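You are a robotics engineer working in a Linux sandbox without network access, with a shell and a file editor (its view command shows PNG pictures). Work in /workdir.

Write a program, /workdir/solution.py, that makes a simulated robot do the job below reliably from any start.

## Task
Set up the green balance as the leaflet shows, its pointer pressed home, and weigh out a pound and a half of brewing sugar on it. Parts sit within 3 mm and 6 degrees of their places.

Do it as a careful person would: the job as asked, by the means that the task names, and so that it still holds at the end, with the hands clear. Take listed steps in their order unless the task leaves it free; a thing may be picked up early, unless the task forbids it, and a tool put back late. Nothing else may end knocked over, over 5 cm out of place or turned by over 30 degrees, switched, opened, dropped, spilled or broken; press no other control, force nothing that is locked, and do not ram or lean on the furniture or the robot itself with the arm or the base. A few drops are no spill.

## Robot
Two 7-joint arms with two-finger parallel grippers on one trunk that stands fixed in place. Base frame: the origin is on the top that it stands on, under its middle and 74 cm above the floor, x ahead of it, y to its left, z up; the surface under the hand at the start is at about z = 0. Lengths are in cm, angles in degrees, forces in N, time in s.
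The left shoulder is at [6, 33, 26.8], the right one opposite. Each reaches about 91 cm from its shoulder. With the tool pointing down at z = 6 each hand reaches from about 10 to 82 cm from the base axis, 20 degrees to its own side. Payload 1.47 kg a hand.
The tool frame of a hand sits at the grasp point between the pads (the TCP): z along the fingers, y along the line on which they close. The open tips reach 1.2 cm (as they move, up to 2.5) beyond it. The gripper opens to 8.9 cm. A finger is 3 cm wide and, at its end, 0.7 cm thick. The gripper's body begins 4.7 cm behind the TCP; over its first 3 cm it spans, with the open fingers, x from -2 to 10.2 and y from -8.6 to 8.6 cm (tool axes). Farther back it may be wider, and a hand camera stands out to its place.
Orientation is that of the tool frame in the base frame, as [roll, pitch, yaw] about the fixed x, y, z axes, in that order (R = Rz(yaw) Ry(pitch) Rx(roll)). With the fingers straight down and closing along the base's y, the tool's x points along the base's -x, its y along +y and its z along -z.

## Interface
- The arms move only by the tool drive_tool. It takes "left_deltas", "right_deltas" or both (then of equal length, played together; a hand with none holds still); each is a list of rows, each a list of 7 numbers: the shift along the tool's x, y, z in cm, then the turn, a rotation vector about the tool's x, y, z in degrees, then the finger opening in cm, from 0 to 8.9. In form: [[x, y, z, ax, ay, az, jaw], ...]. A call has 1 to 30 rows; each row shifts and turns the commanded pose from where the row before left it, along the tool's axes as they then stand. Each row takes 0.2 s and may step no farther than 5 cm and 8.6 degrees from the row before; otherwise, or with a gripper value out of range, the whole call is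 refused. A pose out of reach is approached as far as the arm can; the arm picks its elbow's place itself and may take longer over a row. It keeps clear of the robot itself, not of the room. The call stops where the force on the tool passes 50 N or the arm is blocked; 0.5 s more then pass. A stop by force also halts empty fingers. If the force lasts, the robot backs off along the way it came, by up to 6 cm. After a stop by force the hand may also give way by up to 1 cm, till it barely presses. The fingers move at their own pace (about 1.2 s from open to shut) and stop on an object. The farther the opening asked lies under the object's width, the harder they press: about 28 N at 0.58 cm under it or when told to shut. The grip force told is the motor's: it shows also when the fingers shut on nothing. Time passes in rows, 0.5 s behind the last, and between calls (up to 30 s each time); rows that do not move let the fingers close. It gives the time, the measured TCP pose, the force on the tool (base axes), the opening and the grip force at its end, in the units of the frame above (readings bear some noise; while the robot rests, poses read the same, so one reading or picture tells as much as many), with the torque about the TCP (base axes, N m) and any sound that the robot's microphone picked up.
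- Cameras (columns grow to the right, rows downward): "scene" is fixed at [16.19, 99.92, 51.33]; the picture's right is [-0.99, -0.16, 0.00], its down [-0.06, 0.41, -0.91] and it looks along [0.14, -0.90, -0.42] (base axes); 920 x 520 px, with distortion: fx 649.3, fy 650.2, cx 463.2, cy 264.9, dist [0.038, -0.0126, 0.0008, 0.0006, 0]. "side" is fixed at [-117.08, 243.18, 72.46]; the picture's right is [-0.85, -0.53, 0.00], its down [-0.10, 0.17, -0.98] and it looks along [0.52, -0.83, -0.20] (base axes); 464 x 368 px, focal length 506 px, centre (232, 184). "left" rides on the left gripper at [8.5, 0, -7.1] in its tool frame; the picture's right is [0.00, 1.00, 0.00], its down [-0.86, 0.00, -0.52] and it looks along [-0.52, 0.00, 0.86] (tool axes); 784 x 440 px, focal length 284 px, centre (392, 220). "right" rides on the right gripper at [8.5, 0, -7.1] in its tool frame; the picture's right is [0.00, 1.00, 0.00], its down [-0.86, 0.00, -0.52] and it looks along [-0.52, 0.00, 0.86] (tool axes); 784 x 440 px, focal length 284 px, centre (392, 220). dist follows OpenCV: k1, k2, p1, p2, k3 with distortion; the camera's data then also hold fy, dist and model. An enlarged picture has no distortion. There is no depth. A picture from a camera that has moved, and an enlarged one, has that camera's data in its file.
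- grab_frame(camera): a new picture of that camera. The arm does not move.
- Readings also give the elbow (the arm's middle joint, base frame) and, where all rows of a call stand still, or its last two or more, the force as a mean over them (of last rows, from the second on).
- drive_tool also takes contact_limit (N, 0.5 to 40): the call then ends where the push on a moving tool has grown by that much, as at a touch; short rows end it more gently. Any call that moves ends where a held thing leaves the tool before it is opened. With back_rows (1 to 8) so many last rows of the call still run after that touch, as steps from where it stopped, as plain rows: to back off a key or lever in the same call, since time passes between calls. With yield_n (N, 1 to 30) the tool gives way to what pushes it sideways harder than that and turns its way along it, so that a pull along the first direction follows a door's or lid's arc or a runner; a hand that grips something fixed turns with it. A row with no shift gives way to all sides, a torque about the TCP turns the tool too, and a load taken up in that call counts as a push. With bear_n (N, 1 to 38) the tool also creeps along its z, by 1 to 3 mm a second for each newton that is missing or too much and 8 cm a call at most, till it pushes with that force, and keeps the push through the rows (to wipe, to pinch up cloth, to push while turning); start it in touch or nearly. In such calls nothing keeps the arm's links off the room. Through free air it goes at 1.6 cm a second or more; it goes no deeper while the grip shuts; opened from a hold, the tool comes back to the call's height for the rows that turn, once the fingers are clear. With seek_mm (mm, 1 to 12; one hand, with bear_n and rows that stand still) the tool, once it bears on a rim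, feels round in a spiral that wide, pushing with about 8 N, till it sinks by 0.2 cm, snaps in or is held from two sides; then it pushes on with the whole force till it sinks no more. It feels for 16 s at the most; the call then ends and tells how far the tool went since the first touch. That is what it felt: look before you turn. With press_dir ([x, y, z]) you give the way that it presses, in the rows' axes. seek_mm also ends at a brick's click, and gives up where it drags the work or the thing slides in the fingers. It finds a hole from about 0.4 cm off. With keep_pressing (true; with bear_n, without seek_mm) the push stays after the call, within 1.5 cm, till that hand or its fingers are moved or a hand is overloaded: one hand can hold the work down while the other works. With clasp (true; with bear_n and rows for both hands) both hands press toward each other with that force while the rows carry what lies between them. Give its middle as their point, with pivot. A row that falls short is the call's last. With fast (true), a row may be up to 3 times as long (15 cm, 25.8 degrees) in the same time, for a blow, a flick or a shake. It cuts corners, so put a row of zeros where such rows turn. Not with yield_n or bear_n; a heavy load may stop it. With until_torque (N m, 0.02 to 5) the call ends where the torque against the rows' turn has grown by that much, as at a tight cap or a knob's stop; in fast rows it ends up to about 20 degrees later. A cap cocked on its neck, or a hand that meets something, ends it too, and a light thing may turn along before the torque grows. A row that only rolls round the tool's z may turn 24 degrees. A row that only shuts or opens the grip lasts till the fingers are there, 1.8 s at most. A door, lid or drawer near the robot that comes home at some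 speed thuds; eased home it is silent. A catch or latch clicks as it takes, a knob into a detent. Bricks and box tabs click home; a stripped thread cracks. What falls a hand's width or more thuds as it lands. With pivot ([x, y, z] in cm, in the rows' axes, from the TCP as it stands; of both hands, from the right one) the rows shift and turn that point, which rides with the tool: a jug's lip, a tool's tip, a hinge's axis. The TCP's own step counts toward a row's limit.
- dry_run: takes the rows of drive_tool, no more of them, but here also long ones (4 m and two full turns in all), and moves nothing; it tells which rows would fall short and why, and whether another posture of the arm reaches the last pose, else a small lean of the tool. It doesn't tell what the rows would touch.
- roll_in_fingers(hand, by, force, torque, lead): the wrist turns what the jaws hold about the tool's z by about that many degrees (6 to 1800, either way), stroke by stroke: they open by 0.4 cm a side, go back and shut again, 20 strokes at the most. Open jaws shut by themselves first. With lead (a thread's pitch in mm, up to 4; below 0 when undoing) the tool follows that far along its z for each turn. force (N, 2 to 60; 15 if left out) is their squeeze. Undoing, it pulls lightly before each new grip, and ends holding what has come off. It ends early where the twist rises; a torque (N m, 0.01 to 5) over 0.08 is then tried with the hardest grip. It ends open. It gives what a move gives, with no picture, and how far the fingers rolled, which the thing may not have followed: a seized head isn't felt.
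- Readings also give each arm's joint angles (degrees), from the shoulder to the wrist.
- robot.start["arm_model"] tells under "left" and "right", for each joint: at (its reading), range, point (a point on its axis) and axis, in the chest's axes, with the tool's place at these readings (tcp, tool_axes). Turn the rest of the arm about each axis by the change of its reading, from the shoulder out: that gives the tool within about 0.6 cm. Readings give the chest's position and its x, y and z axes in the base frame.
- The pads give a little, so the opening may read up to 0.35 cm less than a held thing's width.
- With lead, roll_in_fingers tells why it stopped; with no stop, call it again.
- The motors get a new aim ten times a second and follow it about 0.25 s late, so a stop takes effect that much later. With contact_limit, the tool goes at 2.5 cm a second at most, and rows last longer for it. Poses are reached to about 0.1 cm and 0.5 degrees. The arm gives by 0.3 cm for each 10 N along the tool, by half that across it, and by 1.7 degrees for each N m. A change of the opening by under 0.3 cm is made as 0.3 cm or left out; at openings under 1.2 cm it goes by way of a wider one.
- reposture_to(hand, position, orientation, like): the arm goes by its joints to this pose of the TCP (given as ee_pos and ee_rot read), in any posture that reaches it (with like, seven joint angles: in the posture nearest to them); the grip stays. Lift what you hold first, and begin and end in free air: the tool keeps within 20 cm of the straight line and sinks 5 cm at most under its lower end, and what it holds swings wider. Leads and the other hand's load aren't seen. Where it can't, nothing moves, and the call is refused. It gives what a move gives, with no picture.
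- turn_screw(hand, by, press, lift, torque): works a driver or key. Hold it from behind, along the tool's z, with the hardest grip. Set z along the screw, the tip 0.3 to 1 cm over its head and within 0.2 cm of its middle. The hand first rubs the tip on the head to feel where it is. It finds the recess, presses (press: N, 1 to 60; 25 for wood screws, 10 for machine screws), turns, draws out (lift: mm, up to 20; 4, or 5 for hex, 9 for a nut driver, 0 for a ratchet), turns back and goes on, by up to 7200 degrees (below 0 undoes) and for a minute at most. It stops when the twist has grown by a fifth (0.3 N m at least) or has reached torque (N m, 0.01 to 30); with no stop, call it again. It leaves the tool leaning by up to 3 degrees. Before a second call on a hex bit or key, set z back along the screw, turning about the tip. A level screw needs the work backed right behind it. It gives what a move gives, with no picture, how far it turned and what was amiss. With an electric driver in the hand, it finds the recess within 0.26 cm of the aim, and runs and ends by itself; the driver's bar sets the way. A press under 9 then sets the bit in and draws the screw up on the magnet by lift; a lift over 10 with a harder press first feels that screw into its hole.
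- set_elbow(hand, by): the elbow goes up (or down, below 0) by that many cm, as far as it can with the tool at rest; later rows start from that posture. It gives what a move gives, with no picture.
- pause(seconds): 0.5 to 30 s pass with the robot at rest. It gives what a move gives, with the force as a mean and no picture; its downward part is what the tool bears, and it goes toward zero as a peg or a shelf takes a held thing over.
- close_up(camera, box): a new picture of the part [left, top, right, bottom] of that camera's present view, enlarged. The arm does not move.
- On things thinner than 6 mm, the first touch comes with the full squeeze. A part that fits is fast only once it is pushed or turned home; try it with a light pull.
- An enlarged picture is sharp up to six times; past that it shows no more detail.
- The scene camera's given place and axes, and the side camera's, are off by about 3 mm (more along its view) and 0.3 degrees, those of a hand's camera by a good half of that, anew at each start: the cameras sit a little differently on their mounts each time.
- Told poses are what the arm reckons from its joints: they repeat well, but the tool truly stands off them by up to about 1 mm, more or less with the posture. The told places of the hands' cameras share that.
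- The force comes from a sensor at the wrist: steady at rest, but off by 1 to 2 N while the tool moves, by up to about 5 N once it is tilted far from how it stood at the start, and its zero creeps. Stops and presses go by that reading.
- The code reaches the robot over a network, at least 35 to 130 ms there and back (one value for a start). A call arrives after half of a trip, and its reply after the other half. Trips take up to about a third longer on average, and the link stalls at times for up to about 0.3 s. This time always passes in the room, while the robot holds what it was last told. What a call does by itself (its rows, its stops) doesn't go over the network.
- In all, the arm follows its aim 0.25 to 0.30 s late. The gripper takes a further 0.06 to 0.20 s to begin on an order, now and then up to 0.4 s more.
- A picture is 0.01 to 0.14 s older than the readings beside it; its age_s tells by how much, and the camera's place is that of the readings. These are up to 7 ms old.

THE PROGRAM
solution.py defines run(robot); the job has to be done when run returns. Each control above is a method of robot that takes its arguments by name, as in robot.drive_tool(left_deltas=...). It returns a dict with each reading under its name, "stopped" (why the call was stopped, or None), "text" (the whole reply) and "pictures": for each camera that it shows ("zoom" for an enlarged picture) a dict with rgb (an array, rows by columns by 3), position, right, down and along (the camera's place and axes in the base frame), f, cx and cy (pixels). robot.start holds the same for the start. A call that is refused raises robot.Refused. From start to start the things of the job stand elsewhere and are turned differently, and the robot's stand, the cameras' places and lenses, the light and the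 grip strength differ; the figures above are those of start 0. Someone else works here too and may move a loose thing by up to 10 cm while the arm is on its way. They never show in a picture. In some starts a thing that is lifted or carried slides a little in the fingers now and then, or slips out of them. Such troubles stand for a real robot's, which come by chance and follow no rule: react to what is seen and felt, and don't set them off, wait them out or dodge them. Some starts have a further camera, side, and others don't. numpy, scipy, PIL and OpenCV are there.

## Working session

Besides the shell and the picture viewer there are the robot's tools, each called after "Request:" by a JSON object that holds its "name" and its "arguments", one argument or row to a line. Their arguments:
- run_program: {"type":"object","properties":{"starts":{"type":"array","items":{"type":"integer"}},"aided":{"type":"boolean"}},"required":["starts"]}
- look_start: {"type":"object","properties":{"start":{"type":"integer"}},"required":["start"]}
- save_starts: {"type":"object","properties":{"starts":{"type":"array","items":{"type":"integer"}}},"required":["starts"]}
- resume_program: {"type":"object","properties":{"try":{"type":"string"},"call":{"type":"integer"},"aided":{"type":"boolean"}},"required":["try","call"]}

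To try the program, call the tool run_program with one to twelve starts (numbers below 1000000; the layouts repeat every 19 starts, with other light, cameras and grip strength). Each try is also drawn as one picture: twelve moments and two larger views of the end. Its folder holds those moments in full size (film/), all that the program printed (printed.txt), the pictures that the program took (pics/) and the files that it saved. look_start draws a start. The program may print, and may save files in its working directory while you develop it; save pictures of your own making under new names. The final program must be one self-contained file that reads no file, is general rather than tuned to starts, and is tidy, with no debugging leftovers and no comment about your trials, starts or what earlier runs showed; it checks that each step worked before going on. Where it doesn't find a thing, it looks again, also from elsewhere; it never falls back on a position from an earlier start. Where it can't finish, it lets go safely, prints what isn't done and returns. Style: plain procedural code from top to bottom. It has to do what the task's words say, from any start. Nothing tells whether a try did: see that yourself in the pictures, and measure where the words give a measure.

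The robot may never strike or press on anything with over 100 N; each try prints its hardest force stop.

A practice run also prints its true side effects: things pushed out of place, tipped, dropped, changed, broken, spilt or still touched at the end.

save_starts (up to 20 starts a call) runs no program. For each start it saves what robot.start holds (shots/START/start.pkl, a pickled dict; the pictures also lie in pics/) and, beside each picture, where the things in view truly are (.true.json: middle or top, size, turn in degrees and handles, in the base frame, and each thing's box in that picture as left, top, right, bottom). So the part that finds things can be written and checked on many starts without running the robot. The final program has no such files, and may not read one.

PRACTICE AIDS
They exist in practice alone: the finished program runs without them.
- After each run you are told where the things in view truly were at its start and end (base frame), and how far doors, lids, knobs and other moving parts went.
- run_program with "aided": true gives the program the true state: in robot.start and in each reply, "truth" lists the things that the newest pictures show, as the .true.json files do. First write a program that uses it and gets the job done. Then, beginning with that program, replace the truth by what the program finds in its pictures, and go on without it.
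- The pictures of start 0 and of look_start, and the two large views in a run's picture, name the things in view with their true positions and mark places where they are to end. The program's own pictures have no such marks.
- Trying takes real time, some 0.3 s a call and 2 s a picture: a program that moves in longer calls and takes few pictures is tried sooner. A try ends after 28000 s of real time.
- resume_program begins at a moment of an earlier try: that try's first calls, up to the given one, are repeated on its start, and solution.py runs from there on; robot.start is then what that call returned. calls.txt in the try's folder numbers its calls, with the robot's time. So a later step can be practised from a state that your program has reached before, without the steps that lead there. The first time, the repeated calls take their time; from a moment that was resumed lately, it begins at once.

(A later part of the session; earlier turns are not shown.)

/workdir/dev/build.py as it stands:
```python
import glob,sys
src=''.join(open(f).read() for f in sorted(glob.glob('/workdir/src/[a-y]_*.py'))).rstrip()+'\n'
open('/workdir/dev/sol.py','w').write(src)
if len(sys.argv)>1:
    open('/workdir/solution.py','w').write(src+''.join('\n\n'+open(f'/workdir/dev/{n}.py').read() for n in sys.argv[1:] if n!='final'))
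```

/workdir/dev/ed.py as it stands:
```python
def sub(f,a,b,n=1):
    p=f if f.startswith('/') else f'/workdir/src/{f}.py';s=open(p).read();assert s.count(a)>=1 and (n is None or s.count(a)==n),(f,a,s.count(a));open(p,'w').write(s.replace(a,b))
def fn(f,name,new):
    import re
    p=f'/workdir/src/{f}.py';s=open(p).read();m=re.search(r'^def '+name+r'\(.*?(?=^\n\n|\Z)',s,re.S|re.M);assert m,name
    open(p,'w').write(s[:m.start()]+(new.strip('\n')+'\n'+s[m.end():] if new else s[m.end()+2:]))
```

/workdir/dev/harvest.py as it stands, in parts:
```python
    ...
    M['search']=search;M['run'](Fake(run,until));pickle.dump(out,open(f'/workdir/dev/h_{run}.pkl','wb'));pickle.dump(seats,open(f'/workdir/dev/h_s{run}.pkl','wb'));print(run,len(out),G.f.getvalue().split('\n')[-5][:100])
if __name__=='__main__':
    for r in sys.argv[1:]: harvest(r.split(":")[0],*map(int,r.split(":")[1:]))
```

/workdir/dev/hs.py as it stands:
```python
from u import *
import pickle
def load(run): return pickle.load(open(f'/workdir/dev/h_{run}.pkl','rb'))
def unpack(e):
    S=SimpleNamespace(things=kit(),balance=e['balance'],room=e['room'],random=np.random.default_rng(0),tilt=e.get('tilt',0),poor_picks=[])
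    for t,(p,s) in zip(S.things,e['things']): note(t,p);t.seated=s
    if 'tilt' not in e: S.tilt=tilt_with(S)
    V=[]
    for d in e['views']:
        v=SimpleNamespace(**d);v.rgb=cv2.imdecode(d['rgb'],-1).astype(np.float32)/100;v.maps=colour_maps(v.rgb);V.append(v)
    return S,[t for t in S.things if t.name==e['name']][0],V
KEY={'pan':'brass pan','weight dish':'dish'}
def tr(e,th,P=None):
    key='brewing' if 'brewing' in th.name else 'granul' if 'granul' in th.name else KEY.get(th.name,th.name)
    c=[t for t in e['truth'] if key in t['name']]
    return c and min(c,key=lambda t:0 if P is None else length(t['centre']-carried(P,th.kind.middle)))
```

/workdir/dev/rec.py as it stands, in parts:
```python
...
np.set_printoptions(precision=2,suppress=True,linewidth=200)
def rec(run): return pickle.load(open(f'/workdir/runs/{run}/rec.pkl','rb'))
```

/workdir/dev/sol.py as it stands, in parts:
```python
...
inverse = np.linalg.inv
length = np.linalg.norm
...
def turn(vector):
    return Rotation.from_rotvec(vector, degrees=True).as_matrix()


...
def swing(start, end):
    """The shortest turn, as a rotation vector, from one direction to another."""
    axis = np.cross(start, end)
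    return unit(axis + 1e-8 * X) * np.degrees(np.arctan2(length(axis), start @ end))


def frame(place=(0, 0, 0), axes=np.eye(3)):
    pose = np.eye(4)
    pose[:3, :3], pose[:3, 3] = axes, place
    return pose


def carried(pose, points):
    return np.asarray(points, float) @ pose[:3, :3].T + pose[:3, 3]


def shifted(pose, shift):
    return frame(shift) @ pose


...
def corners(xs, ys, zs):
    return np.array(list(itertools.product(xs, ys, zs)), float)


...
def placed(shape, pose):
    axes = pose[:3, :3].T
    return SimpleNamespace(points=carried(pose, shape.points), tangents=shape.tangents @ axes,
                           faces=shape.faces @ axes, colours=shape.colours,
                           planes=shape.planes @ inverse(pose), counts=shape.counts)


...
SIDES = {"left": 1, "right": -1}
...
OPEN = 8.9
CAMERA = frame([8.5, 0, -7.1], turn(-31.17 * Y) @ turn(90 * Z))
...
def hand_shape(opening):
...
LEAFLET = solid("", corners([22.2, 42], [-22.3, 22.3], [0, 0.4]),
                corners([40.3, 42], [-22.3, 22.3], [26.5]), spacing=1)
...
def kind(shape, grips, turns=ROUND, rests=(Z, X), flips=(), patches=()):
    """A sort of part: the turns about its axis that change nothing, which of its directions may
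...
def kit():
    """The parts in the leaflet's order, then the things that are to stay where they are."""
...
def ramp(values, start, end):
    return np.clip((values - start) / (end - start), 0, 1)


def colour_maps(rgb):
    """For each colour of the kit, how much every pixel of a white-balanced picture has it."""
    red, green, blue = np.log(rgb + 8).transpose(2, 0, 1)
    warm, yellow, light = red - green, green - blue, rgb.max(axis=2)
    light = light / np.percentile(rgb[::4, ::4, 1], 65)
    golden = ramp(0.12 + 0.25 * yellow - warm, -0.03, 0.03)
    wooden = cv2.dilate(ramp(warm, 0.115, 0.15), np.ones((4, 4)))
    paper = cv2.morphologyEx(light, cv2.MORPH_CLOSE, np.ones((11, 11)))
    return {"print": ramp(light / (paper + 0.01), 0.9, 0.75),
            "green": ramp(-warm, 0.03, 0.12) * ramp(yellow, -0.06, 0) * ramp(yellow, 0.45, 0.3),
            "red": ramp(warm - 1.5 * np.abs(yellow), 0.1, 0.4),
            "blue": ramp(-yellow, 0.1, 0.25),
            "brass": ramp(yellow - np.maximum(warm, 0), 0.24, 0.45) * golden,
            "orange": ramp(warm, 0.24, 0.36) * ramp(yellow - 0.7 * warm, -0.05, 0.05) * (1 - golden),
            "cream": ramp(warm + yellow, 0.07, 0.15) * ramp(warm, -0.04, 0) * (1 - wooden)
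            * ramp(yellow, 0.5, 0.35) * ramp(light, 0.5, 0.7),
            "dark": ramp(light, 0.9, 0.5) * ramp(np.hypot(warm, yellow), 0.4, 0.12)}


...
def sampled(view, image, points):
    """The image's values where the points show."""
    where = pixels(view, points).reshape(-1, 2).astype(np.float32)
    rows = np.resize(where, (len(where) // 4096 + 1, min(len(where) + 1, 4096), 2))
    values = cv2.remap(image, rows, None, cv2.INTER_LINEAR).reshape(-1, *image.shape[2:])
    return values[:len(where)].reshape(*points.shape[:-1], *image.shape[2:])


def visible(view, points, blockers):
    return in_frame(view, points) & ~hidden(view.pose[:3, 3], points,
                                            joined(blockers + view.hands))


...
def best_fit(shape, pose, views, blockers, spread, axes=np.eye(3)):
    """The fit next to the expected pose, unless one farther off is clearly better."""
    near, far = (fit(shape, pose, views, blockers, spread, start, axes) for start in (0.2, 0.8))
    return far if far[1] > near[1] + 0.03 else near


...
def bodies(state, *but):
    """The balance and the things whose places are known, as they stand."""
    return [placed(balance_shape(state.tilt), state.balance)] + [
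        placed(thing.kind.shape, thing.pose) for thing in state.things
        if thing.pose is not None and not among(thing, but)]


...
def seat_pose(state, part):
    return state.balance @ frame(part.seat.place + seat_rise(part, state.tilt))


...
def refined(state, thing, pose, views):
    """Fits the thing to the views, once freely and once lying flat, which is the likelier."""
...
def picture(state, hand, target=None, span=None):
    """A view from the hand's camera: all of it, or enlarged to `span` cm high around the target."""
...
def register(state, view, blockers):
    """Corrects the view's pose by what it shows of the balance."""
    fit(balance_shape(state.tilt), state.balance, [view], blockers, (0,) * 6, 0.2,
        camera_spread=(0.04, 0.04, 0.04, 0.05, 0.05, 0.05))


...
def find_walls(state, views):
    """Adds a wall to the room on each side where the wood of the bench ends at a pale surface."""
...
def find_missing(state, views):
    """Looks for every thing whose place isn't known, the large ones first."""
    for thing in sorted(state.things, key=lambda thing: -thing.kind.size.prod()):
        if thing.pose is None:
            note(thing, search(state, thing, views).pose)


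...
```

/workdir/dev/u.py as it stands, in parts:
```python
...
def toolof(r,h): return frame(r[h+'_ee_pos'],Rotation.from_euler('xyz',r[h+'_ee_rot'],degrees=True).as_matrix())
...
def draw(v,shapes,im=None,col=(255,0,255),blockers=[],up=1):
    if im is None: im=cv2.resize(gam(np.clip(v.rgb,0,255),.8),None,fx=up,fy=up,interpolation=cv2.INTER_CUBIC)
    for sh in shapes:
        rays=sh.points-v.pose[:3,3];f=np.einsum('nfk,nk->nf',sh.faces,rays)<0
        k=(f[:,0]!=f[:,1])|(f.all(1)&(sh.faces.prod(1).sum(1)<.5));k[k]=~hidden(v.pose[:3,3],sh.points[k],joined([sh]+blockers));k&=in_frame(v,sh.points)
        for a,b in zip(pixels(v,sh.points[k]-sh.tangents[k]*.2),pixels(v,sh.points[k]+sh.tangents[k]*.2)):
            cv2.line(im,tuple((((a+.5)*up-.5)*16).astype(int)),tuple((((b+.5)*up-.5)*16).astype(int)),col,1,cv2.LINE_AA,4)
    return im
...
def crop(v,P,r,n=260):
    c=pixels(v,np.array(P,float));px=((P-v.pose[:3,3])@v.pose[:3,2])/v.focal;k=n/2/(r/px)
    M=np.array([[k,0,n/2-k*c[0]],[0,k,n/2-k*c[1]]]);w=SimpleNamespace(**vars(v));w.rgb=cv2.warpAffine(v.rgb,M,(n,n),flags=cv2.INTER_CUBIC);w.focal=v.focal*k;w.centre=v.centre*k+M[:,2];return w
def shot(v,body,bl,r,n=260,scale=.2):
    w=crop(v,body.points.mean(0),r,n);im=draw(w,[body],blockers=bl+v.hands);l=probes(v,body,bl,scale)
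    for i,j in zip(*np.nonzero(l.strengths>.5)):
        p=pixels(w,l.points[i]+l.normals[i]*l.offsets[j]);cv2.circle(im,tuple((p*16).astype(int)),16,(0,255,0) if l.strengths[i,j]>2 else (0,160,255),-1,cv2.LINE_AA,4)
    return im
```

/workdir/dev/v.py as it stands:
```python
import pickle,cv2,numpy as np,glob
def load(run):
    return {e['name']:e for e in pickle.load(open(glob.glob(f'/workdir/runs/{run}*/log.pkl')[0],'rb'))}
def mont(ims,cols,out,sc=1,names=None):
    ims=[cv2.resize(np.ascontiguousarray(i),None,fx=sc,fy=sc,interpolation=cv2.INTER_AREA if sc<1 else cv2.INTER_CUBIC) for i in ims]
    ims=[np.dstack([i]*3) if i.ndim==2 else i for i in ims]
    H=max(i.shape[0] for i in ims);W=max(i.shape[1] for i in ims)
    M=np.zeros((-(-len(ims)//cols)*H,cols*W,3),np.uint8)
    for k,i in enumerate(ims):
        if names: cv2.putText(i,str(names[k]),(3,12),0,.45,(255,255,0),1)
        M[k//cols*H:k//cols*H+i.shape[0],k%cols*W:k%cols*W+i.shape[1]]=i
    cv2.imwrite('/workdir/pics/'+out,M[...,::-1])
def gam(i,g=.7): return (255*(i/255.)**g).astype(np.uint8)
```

View /workdir/pics/m1.png

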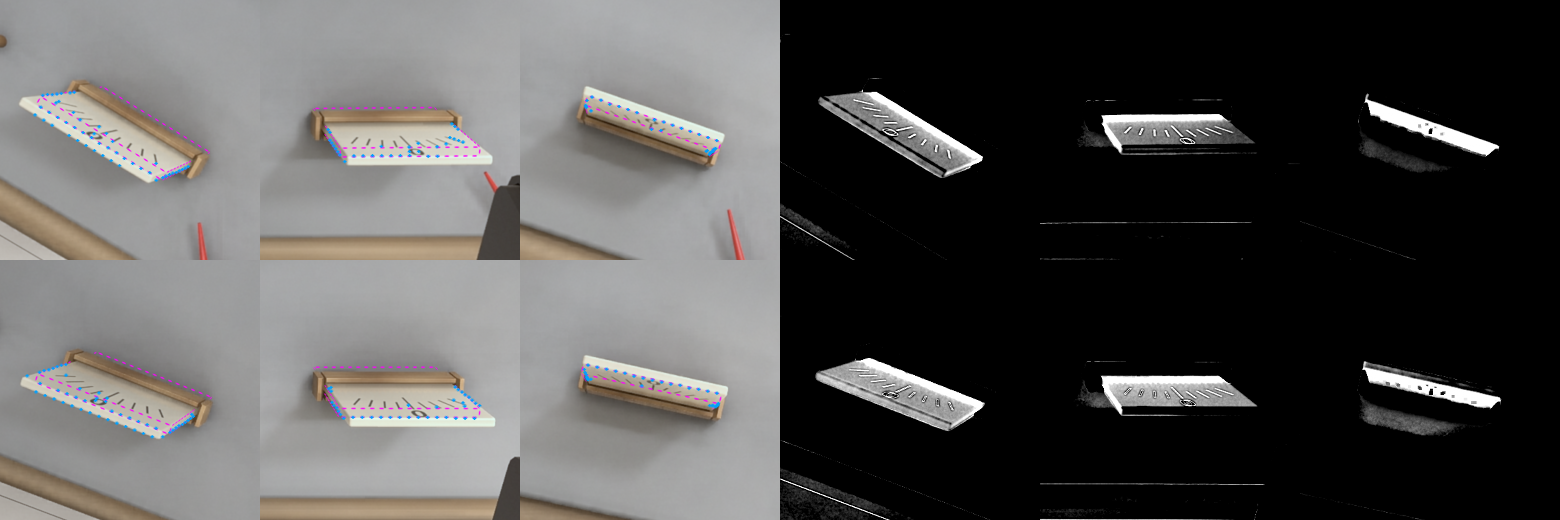

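```bash
cd /workdir/dev && cat > e_tmp.py <<'EOF'
from ed import *
fn('c_vision','view_of','''
def balanced(raw, white):
    """The picture without its colour cast. Where red is burnt out, it is taken to lie above green
    as it does in wood and paper."""
    rgb = (raw / white).astype(np.float32)
    red, green, blue = rgb.transpose(2, 0, 1)
    rgb[..., 0] = np.maximum(red, (raw[..., 0] > 250) * green * (green / (blue + 1)) ** 0.55)
    return cv2.GaussianBlur(rgb, (0, 0), 0.7)


def view_of(picture, white, mount):
    """A picture with its colours mapped and its camera's pose corrected by the mount's error."""
    told = frame(picture["position"], np.c_[picture["right"], picture["down"], picture["along"]])
    rgb = balanced(picture["rgb"], white)
    return SimpleNamespace(told=told, pose=told @ mount, focal=picture["f"], rgb=rgb,
                           centre=np.array([picture["cx"], picture["cy"]]) - 0.5,
                           maps=colour_maps(rgb), hands=[])
''')
EOF
python e_tmp.py; cat > /tmp/t.py <<'EOF'
import sys;sys.path.insert(0,'/workdir/dev')
from hs import *
ims=[]
for run,call,W in (('016_start88',95,[1.16,1,.9]),('016_start89',89,[1.15,1,.94])):
    e=[e for e in load(run) if e['call']==call and 'plate' in e['name']][0]
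    S,th,V=unpack(e)
    v=V[0]
    ims+= [draw(v,[placed(th.kind.shape,e['res'])]),(v.maps['cream']*255).astype(np.uint8)]
    ims+=[(colour_maps(balanced(v.rgb*W,np.array(W)))['cream']*255).astype(np.uint8)]
mont(ims,3,'m1.png',.7)
EOF
python /tmp/t.py
```

```text
(no output)
```

View /workdir/pics/m1.png

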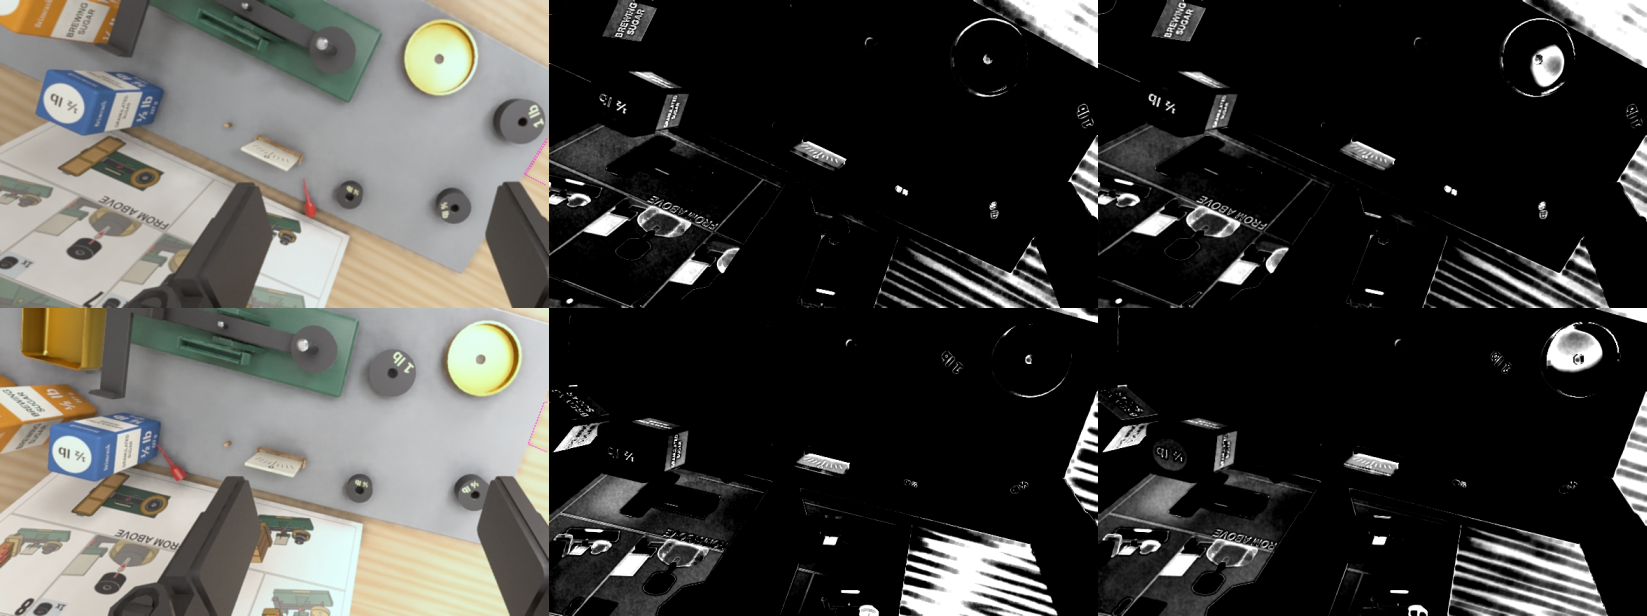

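```bash
cd /workdir/dev && cat > e_tmp.py <<'EOF'
from ed import *
sub('c_vision','''    red, green, blue = rgb.transpose(2, 0, 1)
    rgb[..., 0] = np.maximum(red, (raw[..., 0] > 250) * green * (green / (blue + 1)) ** 0.55)
''','''    red, green, blue = rgb.transpose(2, 0, 1)
    warmth = np.minimum(green / (blue + 1), 1.3) ** 0.5
    rgb[..., 0] = np.maximum(red, (raw[..., 0] > 250) * warmth * green)
''')
EOF
python e_tmp.py; cat > t_cream.py <<'EOF'
from u import *
import pickle,re
# colour statistics of plate, wood, wall and board from the recordings
for run in sorted(glob.glob('/workdir/runs/01[2346]*')):
    L=open(run+'/log.txt').readline()
    if 'balance True' not in L: continue
    nums=lambda s:np.array([float(x) for x in re.findall(r'-?\d+\.\d*',s)])
    B=nums(L.split('True')[1])[:3];W=dict(zip(('left','right'),nums(L.split('{')[1]).reshape(2,3)))
    st,calls=pickle.load(open(run+'/rec.pkl','rb'));C={k:[] for k in ('plate','wood','board')}
    for i,(n,k,r) in enumerate(calls[:95]):
        if n in('grab_frame','close_up') and k['camera']=='left':
            p=list(r['pictures'].values())[0];p=dict(p,rgb=cv2.imdecode(p['rgb'],1))
            v=SimpleNamespace(pose=frame(p["position"], np.c_[p["right"], p["down"], p["along"]]),focal=p['f'],centre=np.array([p['cx'],p['cy']])-.5,rgb=balanced(p['rgb'],W['left']))
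            v.hands=[placed(hand_shape(OPEN),v.pose@inverse(CAMERA))];e=v.pose[:3,3]-B
            s=np.sign(e[0]-15)
            if n=='close_up' and abs(e[0]-15)>8 and i>50: pts={'plate':corners([15+.2*s],np.linspace(5.5,9.5,9),np.linspace(3.2,5.6,5))}
            elif n=='grab_frame': pts={'wood':corners(range(-8,20),np.arange(42,50,.7),[0]),'board':corners(np.arange(7,19,.5),np.arange(-3,13,.5),[.9])}
            else: continue
            for key,q in pts.items():
                q=q+B;q=q[visible(v,q,[])]
                if len(q): l=np.log(sampled(v,v.rgb,q)+8);C[key].append(np.c_[l[:,0]-l[:,1],l[:,1]-l[:,2]])
    print(run[-11:],W['left'][[0,2]],*[f'{k} w%s y%s'%tuple((np.percentile(np.vstack(c),{'plate':[15,50,85],'wood':[5,50],'board':[85]}[k],axis=0).T*100).round().astype(int)) for k,c in C.items() if c])
EOF
python t_cream.py
```

```text
012_start39 [1.13 0.89] plate w[4 5 7] y[ 9 10 13] wood w[12 15] y[20 24] board w[2] y[2]
012_start45 [1.06 0.94] plate w[3 3 5] y[ 9 10 11] wood w[13 15] y[21 25] board w[3] y[3]
012_start50 [1.06 0.95] plate w[ 5  8 18] y[10 14 25] wood w[14 16] y[21 24] board w[2] y[1]
012_start52 [1.09 0.92] plate w[3 4 8] y[ 9 11 15] wood w[14 16] y[20 25] board w[2] y[2]
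012_start53 [0.98 1.01] plate w[5 5 6] y[10 10 11] wood w[15 17] y[20 24] board w[3] y[2]
012_start55 [1.03 0.98] plate w[4 4 5] y[ 9 10 10] wood w[14 16] y[21 24] board w[3] y[1]
012_start56 [1.1  0.92] plate w[4 5 6] y[10 10 12] wood w[15 17] y[23 26] board w[2] y[2]
012_start57 [1.06 0.94] plate w[2 3 4] y[7 8 9] wood w[12 14] y[18 23] board w[1] y[1]
013_start53 [0.98 1.01] plate w[5 5 7] y[10 10 12] wood w[15 17] y[20 24] board w[3] y[2]
013_start54 [1.05 0.97] plate w[4 4 5] y[ 8  9 10] wood w[15 17] y[20 24] board w[2] y[2]
013_start56 [1.1  0.92] wood w[15 17] y[22 26] board w[2] y[2]
013_start76 [1.07 0.95] plate w[ 4  6 10] y[10 12 16] wood w[14 16] y[20 24] board w[1] y[1]
014_start54 [1.05 0.97] plate w[4 4 5] y[ 8  9 10] wood w[15 17] y[20 24] board w[2] y[2]
014_start56 [1.1  0.92] wood w[15 17] y[22 26] board w[2] y[2]
014_start58 [1.09 0.94] plate w[4 4 5] y[ 9 10 11] wood w[ 9 16] y[18 24] board w[1] y[1]
014_start71 [1.11 0.92] plate w[3 4 7] y[ 8 10 13] wood w[13 16] y[19 24] board w[2] y[1]
014_start72 [1.06 0.92] plate w[4 5 8] y[ 9 10 13] wood w[14 16] y[19 24] board w[3] y[2]
014_start76 [1.07 0.95] plate w[ 5  6 10] y[10 12 16] wood w[14 16] y[20 24] board w[1] y[1]
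016_start78 [1.11 0.91] plate w[3 3 4] y[ 9 10 10] wood w[13 15] y[20 24] board w[7] y[9]
016_start79 [1.11 0.9 ] plate w[ 5  8 19] y[10 14 27] wood w[14 16] y[20 24] board w[2] y[1]
016_start80 [0.92 0.98] plate w[3 4 4] y[7 8 9] wood w[15 17] y[20 24] board w[1] y[1]
016_start81 [1.09 0.92] plate w[2 2 3] y[6 7 8] wood w[14 16] y[21 24] board w[1] y[1]
016_start82 [1.07 0.95] plate w[5 6 7] y[10 11 12] wood w[14 16] y[20 24] board w[4] y[1]
016_start83 [1.   1.05] plate w[3 4 7] y[ 9  9 12] wood w[14 16] y[20 24] board w[2] y[2]
016_start84 [1.06 0.96] plate w[4 5 7] y[10 11 13] wood w[14 17] y[21 24] board w[3] y[2]
016_start85 [1.09 0.91] plate w[3 4 5] y[ 8  9 11] wood w[12 15] y[20 24] board w[2] y[1]
016_start86 [1.04 0.96] plate w[4 5 5] y[10 10 11] wood w[15 17] y[21 24] board w[1] y[1]
016_start88 [1.16 0.9 ] plate w[2 2 4] y[ 8  9 10] wood w[12 14] y[20 24] board w[1] y[1]
016_start89 [1.15 0.94] plate w[2 3 7] y[ 9 10 13] wood w[11 14] y[20 23] board w[1] y[2]
016_start91 [1.07 0.93] wood w[14 16] y[20 24] board w[3] y[2]
```

```bash
cd /workdir/dev && cat > ov.py <<'EOF'
# the six overview views of a recorded run, with the calibration from its log
from u import *
import pickle,re
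nums=lambda s:np.array([float(x) for x in re.findall(r'-?\d+\.\d*',s)])
def overview_of(run):
    f=f'/workdir/dev/ov/{run}.pkl'
    if not os.path.exists(f):
        os.makedirs('/workdir/dev/ov',exist_ok=True)
        L=[l for l in open(f'/workdir/runs/{run}/log.txt') if re.match(r'\[\d+\] (balance|cal) ',l)]
        B=nums(L[0].split('True')[1])[:3];W=dict(zip(('left','right'),nums(L[0].split('{')[1]).reshape(2,3)))
        st,calls=pickle.load(open(f'/workdir/runs/{run}/rec.pkl','rb'));out=[];T={}
        for l in L[1:3]:
            n=int(l[1:l.index(']')]);h=l.split()[2];x=nums(l)
            for c in [c for c in calls[:n] if c[0]=='grab_frame'][-3:]:
                out.append((h,frame(x[:3],turn(x[3:6])),x[6:9],c[2]))
                for t in c[2].get('truth') or []: T[t['name'],tuple(np.round(t['centre']))]=t
        pickle.dump((frame(B,turn(x[9]*Z)),W,out,list(T.values())),open(f,'wb'))
    B,W,out,T=pickle.load(open(f,'rb'));V=[]
    for h,mount,skew,r in out:
        p=r['pictures'][h];v=view_of(dict(p,rgb=cv2.imdecode(p['rgb'],1)),W[h],mount);v.pose=shifted(v.pose,skew)
        v.hands=[placed(hand_shape(OPEN),shifted(toolof(r,s),skew)) for s in SIDES];V.append(v)
    S=SimpleNamespace(things=kit(),balance=B,room=placed(LEAFLET,B),random=np.random.default_rng(0),tilt=0,poor_picks=[])
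    return S,V,T
RUNS=sorted({r[-2:]:os.path.basename(r) for r in sorted(glob.glob('/workdir/runs/01[2346]*')) if 'balance True' in open(r+'/log.txt').readline()}.values())
def walls(S): return [float((p@S.balance).round(1)[3]) for p in S.room.planes[S.room.counts[0]:] if (p@S.balance)[3]>0]
EOF
cat > t_wall.py <<'EOF'
from ov import *
for run in RUNS:
    S,V,T=overview_of(run);find_walls(S,V);C=[]
    for q in (corners(range(-15,15),[-64],range(2,9)),corners([42.5],np.r_[-50:-30,30:45],range(2,9))):
        q=carried(S.balance,q);l=np.log(np.vstack([sampled(v,v.rgb,q)[visible(v,q,[placed(LEAFLET,S.balance)])] for v in V]+[[[1,1,1]]])+8)
        C+=[(100*np.percentile(x,[15,50,85])).round().astype(int) for x in (l[:,0]-l[:,1],l[:,0]-l[:,2])]
    print(run[-2:],walls(S),*C)
EOF
python t_wall.py
```

```text
Traceback (most recent call last):
  File "/workdir/dev/t_wall.py", line 3, in <module>
    S,V,T=overview_of(run);find_walls(S,V);C=[]
          ~~~~~~~~~~~^^^^^
  File "/workdir/dev/ov.py", line 21, in overview_of
    v.hands=[placed(hand_shape(OPEN),shifted(toolof(r,s),skew)) for s in SIDES];V.append(v)
                                             ~~~~~~^^^^^
  File "/workdir/dev/u.py", line 8, in toolof
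    def toolof(r,h): return frame(r[h+'_ee_pos'],Rotation.from_euler('xyz',r[h+'_ee_rot'],degrees=True).as_matrix())
                                  ~^^^^^^^^^^^^^
KeyError: 'left_ee_pos'
```

```bash
cd /workdir/dev && sed -i "s/v.hands=\[placed(hand_shape(OPEN),shifted(toolof(r,s),skew)) for s in SIDES\]/v.hands=[placed(hand_shape(OPEN),shifted(v.told,skew)@inverse(CAMERA))]/" ov.py && python t_wall.py
```

```text
39 [41.5, 63.5] [7 7 8] [14 15 18] [1 7 8] [ 4 14 16]
45 [41.5, 63.5] [7 8 9] [15 16 19] [1 6 7] [ 5 13 16]
50 [42.0, 63.5] [7 7 8] [15 16 17] [6 7 8] [11 15 18]
52 [41.5, 63.5] [7 8 8] [16 16 18] [4 6 8] [ 9 13 16]
55 [41.5, 63.5] [7 8 9] [15 16 19] [6 7 8] [12 14 17]
57 [63.5] [7 7 7] [13 14 15] [3 5 7] [ 5  9 12]
53 [42.0, 63.5] [7 8 9] [16 16 19] [6 7 9] [12 15 18]
54 [43.5, 63.5] [6 7 8] [13 14 16] [4 6 7] [ 8 11 14]
56 [42.0, 63.5] [6 7 8] [14 15 18] [4 6 8] [ 9 14 16]
58 [41.5, 63.0] [7 8 9] [16 17 19] [5 6 8] [11 13 16]
71 [41.5, 63.5] [7 7 8] [15 16 18] [3 6 7] [ 8 13 16]
72 [42.0, 63.5] [7 8 9] [16 17 18] [6 7 8] [12 14 17]
76 [42.0, 63.5] [7 8 9] [16 17 19] [6 7 8] [12 14 17]
78 [44.0, 63.5] [6 6 7] [14 14 16] [3 4 5] [ 8 10 12]
79 [42.0, 63.5] [6 7 8] [14 16 17] [5 6 7] [10 13 16]
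80 [41.5, 63.5] [7 7 8] [14 14 15] [2 6 8] [ 2 12 15]
81 [41.5, 63.5] [5 6 7] [11 12 14] [3 6 7] [ 5 11 14]
82 [41.5, 63.5] [8 8 9] [16 17 20] [6 8 8] [12 15 18]
83 [42.5, 63.5] [7 8 9] [15 16 19] [5 6 8] [10 13 17]
84 [42.0, 63.5] [6 7 8] [14 16 18] [3 6 7] [ 7 12 15]
85 [41.5, 63.5] [6 7 8] [15 16 19] [4 6 8] [10 13 17]
86 [41.5, 63.5] [6 7 8] [15 16 18] [6 7 8] [12 15 18]
88 [43.0, 63.5] [6 7 7] [13 14 15] [3 6 6] [ 7 11 13]
89 [41.5, 63.5] [6 7 8] [14 15 18] [0 6 7] [ 1 12 15]
91 [41.5, 63.5] [7 8 8] [16 17 18] [6 7 8] [12 15 17]
```

```bash
cd /workdir/dev && cat > t_plate.py <<'EOF'
from ov import *
from hs import *
def closeviews(run):
    f=f'/workdir/dev/ov/c{run}.pkl'
    if not os.path.exists(f):
        st,calls=pickle.load(open(f'/workdir/runs/{run}/rec.pkl','rb'));L=open(f'/workdir/runs/{run}/log.txt').read().split('\n');out=[]
        for key,k in ((' search scale plate',1),(' seat_error scale',0)):
            l=[l for l in L if key in l]
            if len(l)>k:
                l=l[k];n=int(l[1:l.index(']')]);out.append([(c[1]['camera'],c[2]['pictures']['zoom']) for c in calls[:n] if c[0]=='close_up'][-3:])
        pickle.dump(out,open(f,'wb'))
    B,W,o,T=pickle.load(open(f'/workdir/dev/ov/{run}.pkl','rb'));cal={h:(m,s) for h,m,s,_ in o};R=[]
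    for grp in pickle.load(open(f,'rb')):
        V=[]
        for h,p in grp:
            v=view_of(dict(p,rgb=cv2.imdecode(p['rgb'],1)),W[h],cal[h][0]);v.pose=shifted(v.pose,cal[h][1]);v.hands=[placed(hand_shape(OPEN),shifted(v.told,cal[h][1])@inverse(CAMERA))];V.append(v)
        R.append(V)
    return SimpleNamespace(things=kit(),balance=B,room=placed(LEAFLET,B),random=np.random.default_rng(0),tilt=0,poor_picks=[]),R
if __name__=='__main__':
  for run in RUNS:
    S,R=closeviews(run);th=S.things[0];P=S.balance@frame([15,7.5,.9]);r=refined(S,th,P,R[0])[0]
    s='%s %.2f %s'%(run[-2:],r.score,(inverse(P)@r.pose)[:3,3])
    if len(R)>1:
        P=seat_pose(S,th);th.pose=P
        for v in R[1]: register(S,v,bodies(S)[1:])
        p,sup=best_fit(th.kind.shape,P,R[1],bodies(S,th),(0.3, 0.3, 0.2, 3, 3, 6));s+=' seat %.2f %s'%(sup,carried(p,th.kind.middle)-carried(P,th.kind.middle))
    print(s)
EOF
python t_plate.py > /tmp/a.txt; cat > e_tmp.py <<'EOF'
from ed import *
sub('c_vision','''ramp(warm, 0.115, 0.15)''','''ramp(warm + yellow, 0.23, 0.28)''')
sub('c_vision','''            "cream": ramp(warm + yellow, 0.07, 0.15) * ramp(warm, -0.04, 0) * (1 - wooden)
            * ramp(yellow, 0.5, 0.35) * ramp(light, 0.5, 0.7),''','''            "cream": ramp(warm + yellow, 0.05, 0.11) * ramp(warm, -0.04, 0) * (1 - wooden)
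            * ramp(light, 0.5, 0.7),''')
EOF
python e_tmp.py; python t_plate.py > /tmp/b.txt; paste /tmp/a.txt /tmp/b.txt | column -t -s$'\t'; python t_wall.py | cut -c1-16 | tr '\n' ' '
```

```text
39 [41.5, 63.5]  45 [42.0, 63.5]  50 [42.0, 63.5]  52 [41.5, 63.5]  55 [41.5, 63.5]  57 [41.5, 63.5]  53 [41.5, 63.5]  54 [41.5, 63.5]  56 [41.5, 63.5]  58 [41.5, 63.5]  71 [42.0, 63.5]  72 [41.5, 63.5]  76 [42.0, 63.5]  78 [41.5, 63.5]  79 [41.5, 63.5]  80 [42.0, 63.5]  81 [41.5, 63.5]  82 [41.5, 63.5]  83 [41.5, 63.5]  84 [42.0, 63.5]  85 [41.5, 63.5]  86 [42.0, 63.5]  88 [41.5, 63.5]  89 [41.5, 63.5]  91 [42.0, 63.5]  bash: column: command not found
```

```bash
paste /tmp/a.txt /tmp/b.txt | tr -s ' ' | cut -c1-150
```

```text
39 0.84 [ 0.04 -0.05 0.02]	39 0.82 [ 0.08 -0.05 0.03]
45 0.86 [ 0.05 -0.06 -0.06]	45 0.84 [ 0.05 -0.06 -0.05]
50 0.85 [ 0.09 -0.05 0.04]	50 0.82 [ 0.09 -0.05 0.04]
52 0.83 [ 0.05 -0.09 0.05]	52 0.80 [ 0.06 -0.09 0.07]
55 0.86 [ 0.07 -0.03 0.04]	55 0.82 [ 0.09 -0.02 0.05]
57 0.80 [ 0.02 -0.04 0.01]	57 0.85 [ 0.07 -0.05 0.02]
53 0.85 [ 0.08 -0.07 0.01] seat 0.91 [ 0.02 -0.04 -0.03]	53 0.81 [ 0.09 -0.07 0.01] seat 0.91 [ 0.02 -0.04 -0.03]
54 0.78 [ 0.02 -0.03 0.05] seat 0.94 [ 0.04 -0.06 -0.03]	54 0.77 [ 0.05 -0.02 0.08] seat 0.94 [ 0.04 -0.06 -0.03]
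56 0.84 [-0.01 -0.11 0. ] seat 0.94 [ 0.02 -0.06 0.01]	56 0.81 [ 0.02 -0.1 0.03] seat 0.88 [ 0.03 -0.07 0.02]
58 0.85 [ 0.05 -0.02 -0.04] seat 0.93 [ 0.04 -0.06 0.04]	58 0.81 [ 0.08 0. -0.03] seat 0.90 [ 0.05 -0.07 0.04]
71 0.88 [ 0.04 -0.06 -0.01] seat 0.80 [ 0.03 -0.03 -0.01]	71 0.85 [ 0.05 -0.06 0.02] seat 0.92 [ 0.03 -0.03 -0.03]
72 0.83 [ 0.04 -0.09 0.02] seat 0.93 [ 0.02 0.07 -0.02]	72 0.81 [ 0.03 -0.1 0.04] seat 0.90 [ 0.03 0.07 -0.01]
76 0.86 [ 0.01 -0.02 0.01] seat 0.91 [-0.03 0.05 -0. ]	76 0.82 [ 0.03 -0.01 0.02] seat 0.93 [-0.03 0.04 0.01]
78 0.82 [ 0.1 -0.11 0.02] seat 0.87 [-0. -0.05 -0.54]	78 0.80 [ 0.1 -0.11 0.04] seat 0.91 [-0.02 -0.05 0.06]
79 0.87 [ 0.04 -0.07 -0. ] seat 0.86 [-0.01 -0.04 -0.62]	79 0.84 [ 0.05 -0.06 0.01] seat 0.88 [-0.02 -0.04 -0.01]
80 0.86 [ 0.06 -0.08 0. ] seat 0.88 [-0.03 0. 0.01]	80 0.85 [ 0.07 -0.08 0.03] seat 0.94 [-0.02 0.01 0.02]
81 0.82 [-0.03 -0.08 -0.01] seat 0.78 [-0.02 -0.03 -0.03]	81 0.85 [ 0. -0.07 -0. ] seat 0.92 [ 0.01 -0.03 -0.03]
82 0.75 [ 0.1 -0.02 0.07] seat 0.80 [ 0.02 0.04 -0.74]	82 0.70 [0.15 0.01 0.09] seat 0.80 [-0.02 -0. 0. ]
83 0.85 [-0. -0.03 0.01] seat 0.93 [ 0.02 -0.05 -0.03]	83 0.80 [ 0.01 -0. 0.03] seat 0.93 [ 0.02 -0.05 -0.03]
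84 0.87 [ 0.01 -0.03 0.01] seat 0.82 [ 0.03 0.05 -0.01]	84 0.83 [ 0.05 -0.01 0.02] seat 0.89 [ 0.03 0.05 -0.01]
85 0.00 [ 0.01 -0.14 -0.68] seat 0.80 [ 0.01 -0.07 -0.03]	85 0.81 [ 0.32 -0.17 -0.01] seat 0.87 [ 0.01 -0.07 -0.03]
86 0.83 [-0. -0.07 0.05] seat 0.93 [-0. -0.08 -0.03]	86 0.79 [ 0.03 -0.05 0.05] seat 0.90 [ 0. -0.08 -0.02]
88 0.75 [ 0.06 0.02 -0.08] seat 0.88 [-0.01 0.02 -0.01]	88 0.84 [ 0.1 0.02 -0.02] seat 0.94 [-0.01 0.02 0. ]
89 0.85 [ 0.07 -0.08 -0.02] seat 0.92 [ 0.04 0.01 -0.01]	89 0.83 [ 0.06 -0.09 -0.01] seat 0.90 [ 0.04 0.01 -0.01]
91 0.83 [ 0.09 -0.06 0.03] seat 0.91 [ 0.03 0. -0.02]	91 0.80 [ 0.1 -0.05 0.03] seat 0.90 [ 0.03 0. -0.01]
```

```bash
cd /workdir/dev && cat > /tmp/t.py <<'EOF'
import sys;sys.path.insert(0,'/workdir/dev')
from t_plate import *
ims=[]
for run in ('016_start85','016_start82'):
    S,R=closeviews(run);th=S.things[0];P=S.balance@frame([15,7.5,.9]);V=R[0];r=refined(S,th,P,V)
    for v in V:
        ims.append(shot(v,placed(th.kind.shape,r[0].pose),bodies(S,th),4.5,scale=.07))
    for v in V:
        w=SimpleNamespace(**vars(v));w.rgb=np.dstack([v.maps['cream']]*3)*255;ims.append(draw(crop(w,carried(P,th.kind.middle),4.5),[]))
mont(ims,6,'m1.png')
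EOF
python /tmp/t.py
```

```text
(no output)
```

View /workdir/pics/m1.png

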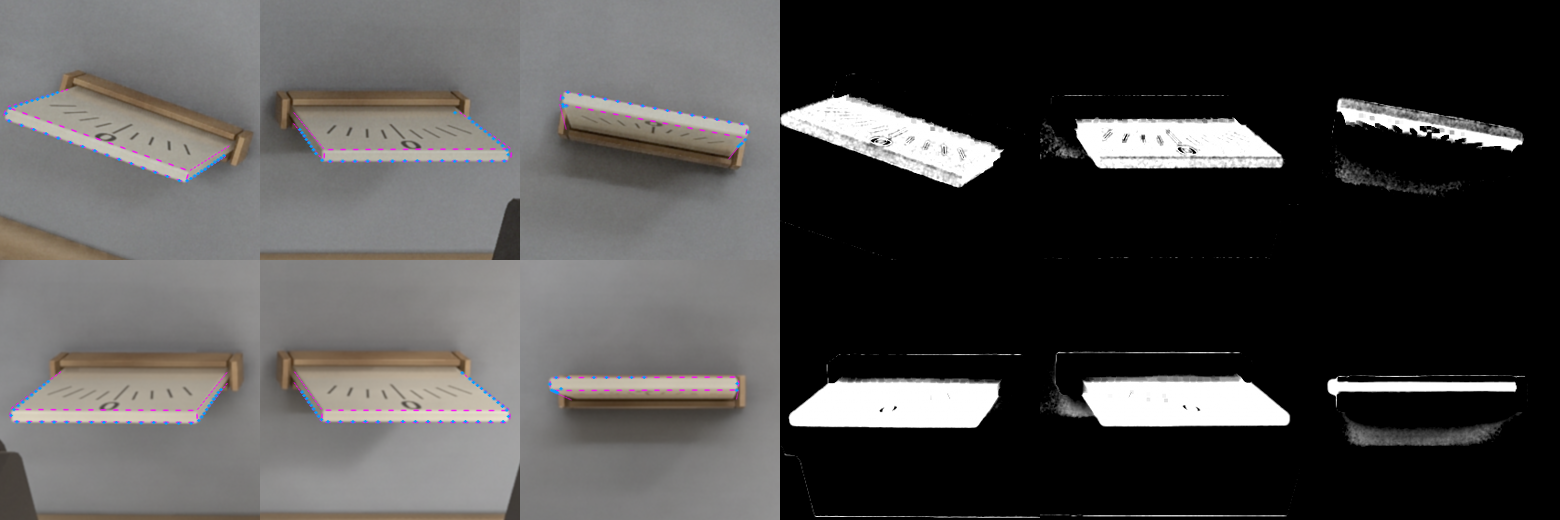

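```bash
cd /workdir/dev && cat > t_ov.py <<'EOF'
from ov import *
from hs import tr
s0,c0=sol.search,sol.coloured_points
def cp(*a):
    t=time.time();r=c0(*a);I.extend([len(r),time.time()-t]);return r
def se(S,th,V,h=()):
    I.clear();t=time.time();r=s0(S,th,V,h);t=time.time()-t;q=tr({'truth':T},th,r.pose)
    d=length(carried(r.pose,th.kind.middle)-q['centre']-off) if q and r.pose is not None else None
    if d is None or d>.5+(th.name=='pointer') or r.score<.6 or t>9: print('  ',th.name[:10],'sc %.2f'%r.score,'d',d and round(d,1),'tilt',r.pose is not None and round(length(swing(r.pose[:3,2],Z))),q and q['tilt'],'pts %d %.0fs'%tuple(I),'%.0fs'%t)
    return r
sol.search,sol.coloured_points,I=se,cp,[]
for run in [r for r in RUNS if r[-2:] in sys.argv[1:]] or RUNS[int(sys.argv[1])::2]:
    S,V,T=overview_of(run);find_walls(S,V);off=S.balance[:3,3]-np.array([t for t in T if t['name']=='balance beam'][0]['centre'])*[1,1,0]
    t=time.time();find_missing(S,V);print(run[-2:],'total %.0fs'%(time.time()-t),flush=True)
EOF
export OMP_NUM_THREADS=1 OPENBLAS_NUM_THREADS=1; (timeout 570 python t_ov.py 0 > /tmp/a.txt 2>&1 & timeout 570 python t_ov.py 1 > /tmp/b.txt 2>&1; wait; cat /tmp/a.txt /tmp/b.txt | cut -c1-150)
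```

```text
   pan sc 0.76 d 0.3 tilt 0 0 pts 4003 1s 14s
   third pack sc 0.69 d 0.1 tilt 0 0 pts 1169 1s 13s
   pack of gr sc 0.71 d 0.0 tilt 0 0 pts 289 1s 11s
   scale plat sc 0.77 d 0.1 tilt 1 0 pts 1438 2s 15s
39 total 85s
   scale plat sc 0.74 d 0.4 tilt 7 0 pts 1947 4s 16s
50 total 77s
   pan sc 0.68 d 0.2 tilt 0 0 pts 3655 1s 15s
   first pack sc 0.75 d 0.1 tilt 0 0 pts 3240 1s 11s
   second pac sc 0.75 d 0.0 tilt 0 0 pts 2622 1s 14s
   third pack sc 0.70 d 0.2 tilt 90 90 pts 2334 1s 13s
   weight dis sc 0.78 d 0.1 tilt 0 0 pts 3396 1s 15s
   scale plat sc 0.64 d 0.4 tilt 8 0 pts 1796 3s 16s
55 total 109s
   pan sc 0.53 d 2.0 tilt 74 9 pts 4141 1s 18s
   scale plat sc 0.72 d 0.3 tilt 6 0 pts 1448 5s 23s
53 total 75s
   pan sc 0.69 d 0.3 tilt 0 0 pts 4157 1s 21s
   third pack sc 0.68 d 0.2 tilt 90 90 pts 2160 1s 13s
   pack of gr sc 0.71 d 0.0 tilt 0 0 pts 337 0s 11s
   one-pound  sc 0.00 d None tilt False 0 pts 11719 2s 17s
   scale plat sc 0.73 d 0.1 tilt 2 0 pts 1507 3s 20s
56 total 111s
   half-pound sc 0.69 d 0.1 tilt 15 17 pts 7952 2s 17s
   scale plat sc 0.78 d 0.1 tilt 1 0 pts 1419 3s 15s
71 total 72s
   first pack sc 0.75 d 0.1 tilt 0 0 pts 2565 1s 12s
   second pac sc 0.70 d 0.0 tilt 0 0 pts 1815 1s 14s
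   third pack sc 0.67 d 0.0 tilt 0 0 pts 1318 1s 12s
   weight dis sc 0.71 d 0.2 tilt 9 10 pts 4178 1s 21s
45 total 99s
   half-pound sc 0.71 d 0.0 tilt 16 17 pts 7132 2s 16s
   scale plat sc 0.69 d 0.3 tilt 7 0 pts 1609 2s 16s
52 total 71s
   second pac sc 0.71 d 0.0 tilt 0 0 pts 2181 1s 15s
   half-pound sc 0.59 d 0.3 tilt 13 23 pts 6438 3s 17s
   scale plat sc 0.75 d 0.3 tilt 5 0 pts 1088 2s 15s
57 total 79s
   pan sc 0.74 d 0.1 tilt 0 0 pts 4470 1s 13s
   first pack sc 0.74 d 0.0 tilt 0 0 pts 2140 1s 12s
   second pac sc 0.73 d 0.1 tilt 0 0 pts 1644 1s 13s
   third pack sc 0.73 d 0.0 tilt 0 0 pts 1144 1s 13s
   pack of gr sc 0.73 d 0.0 tilt 0 0 pts 369 1s 16s
   quarter-po sc 0.41 d 37.5 tilt 82 0 pts 11470 2s 20s
54 total 115s
   pan sc 0.70 d 0.2 tilt 0 0 pts 4280 1s 14s
   third pack sc 0.67 d 0.0 tilt 0 0 pts 1125 1s 13s
   pack of gr sc 0.74 d 0.0 tilt 0 0 pts 341 0s 9s
   scale plat sc 0.70 d 0.4 tilt 7 0 pts 1436 3s 18s
58 total 94s
   pan sc 0.31 d 0.1 tilt 6 9 pts 3318 1s 18s
   third pack sc 0.72 d 0.1 tilt 0 0 pts 1297 1s 13s
   scale plat sc 0.68 d 0.2 tilt 2 0 pts 1949 3s 16s
72 total 85s
```

```bash
cd /workdir/dev && cat > /tmp/t.py <<'EOF'
import sys;sys.path.insert(0,'/workdir/dev')
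from ov import *
from hs import tr
ims=[]
for run,i,r in (('016_start91',3,14),('013_start53',3,14),('014_start56',4,8),('014_start54',9,8)):
    S,V,T=overview_of(run);th=S.things[i];q=tr({'truth':T},th);print(q and (q['centre'],q['tilt'],q['yaw']),S.balance[:3,3])
    for v in V: ims.append(draw(crop(v,np.array(q['centre']),r,240),[]))
mont(ims,6,'m1.png')
EOF
python /tmp/t.py; grep -n " pan\|== pan" ../runs/016_start91/log.txt ../runs/014_start72/log.txt ../runs/015_start72/log.txt ../runs/013_start53/log.txt | cut -c1-220
```

```text
([18.4, -2.8, 2.2], 9, -8.0) [30.61  9.89  0.  ]
([18.4, -2.8, 2.2], 9, -8.0) [30.85  9.93  0.  ]
([28.8, 23.6, 2.1], 0, 110.0) [30.54  5.19 -0.  ]
([47.0, 19.0, 1.8], 0, -90.0) [30.6   0.18 -0.  ]
../runs/016_start91/log.txt:5:[71]  search pan None sup [0. 0.]  12s
../runs/016_start91/log.txt:16:[98]  search pan [19.15 -3.17  3.84] tilt 68 yaw -10 sup [0.   0.41]  32s
../runs/014_start72/log.txt:5:[71]  search pan [19.78 -3.32  4.07] tilt 75 yaw -9 sup [0.   0.51]  16s
../runs/015_start72/log.txt:5:[71]  search pan [19.72 -3.26  3.92] tilt 75 yaw -9 sup [0.   0.52]  13s
../runs/015_start72/log.txt:102:[481]  search pan [18.42 -2.97  2.43] tilt 7 yaw -98 sup [0.   0.64] err [ 0.12 -0.17  0.23] true tilt 9 yaw -8.0 9s
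../runs/015_start72/log.txt:103:[483]  plan pan 1s right cost 2.3 w 7.4 open 8.9 pick [17.76 -6.46  3.87] lean 7@-174 cam 82 place [27.15 -0.14 12.65] lean 0@9 cam 0 goal [30.65 -0.14  9.6 ] in [0. 0. 4.] up [-4. -4.  1.
../runs/015_start72/log.txt:108:[520]  seat_error pan 0.57 0.28 0.29 0.53 0.65 0.65 [-0.13 -0.04  0.1 ] [30.51 -0.18 10.5 ] tilt 2 yaw 0 err [ 0.01 -0.18  0.2 ] true tilt 0 yaw -90.0
../runs/015_start72/log.txt:109:[520] == pan True tries 1 t=1205
../runs/013_start53/log.txt:5:[85]  search pan [18.44 -3.15  2.08] tilt 6 yaw 82 sup [0.   0.49]  5s
../runs/013_start53/log.txt:159:[643]  search pan [18.66 -2.89  2.42] tilt 8 yaw 82 sup [0.   0.68] err [ 0.26 -0.09  0.22] true tilt 9 yaw -8.0 3s
../runs/013_start53/log.txt:160:[645]  plan pan 0s right cost 2.3 w 7.4 open 8.9 pick [17.94 -6.37  3.85] lean 8@-175 cam 82 place [27.34 -0.07 12.65] lean 0@29 cam -0 goal [30.84 -0.07  9.6 ] in [0. 0. 4.] up [-4. -4.  
../runs/013_start53/log.txt:165:[685]  seat_error pan 0.42 0.33 0.40 0.52 0.63 0.64 [-0.04 -0.1  -0.02] [30.79 -0.17 10.38] tilt 2 yaw -0 err [ 0.29 -0.17 -0.02] true tilt 0 yaw -90.0
../runs/013_start53/log.txt:166:[685] == pan True tries 1 t=1144
```

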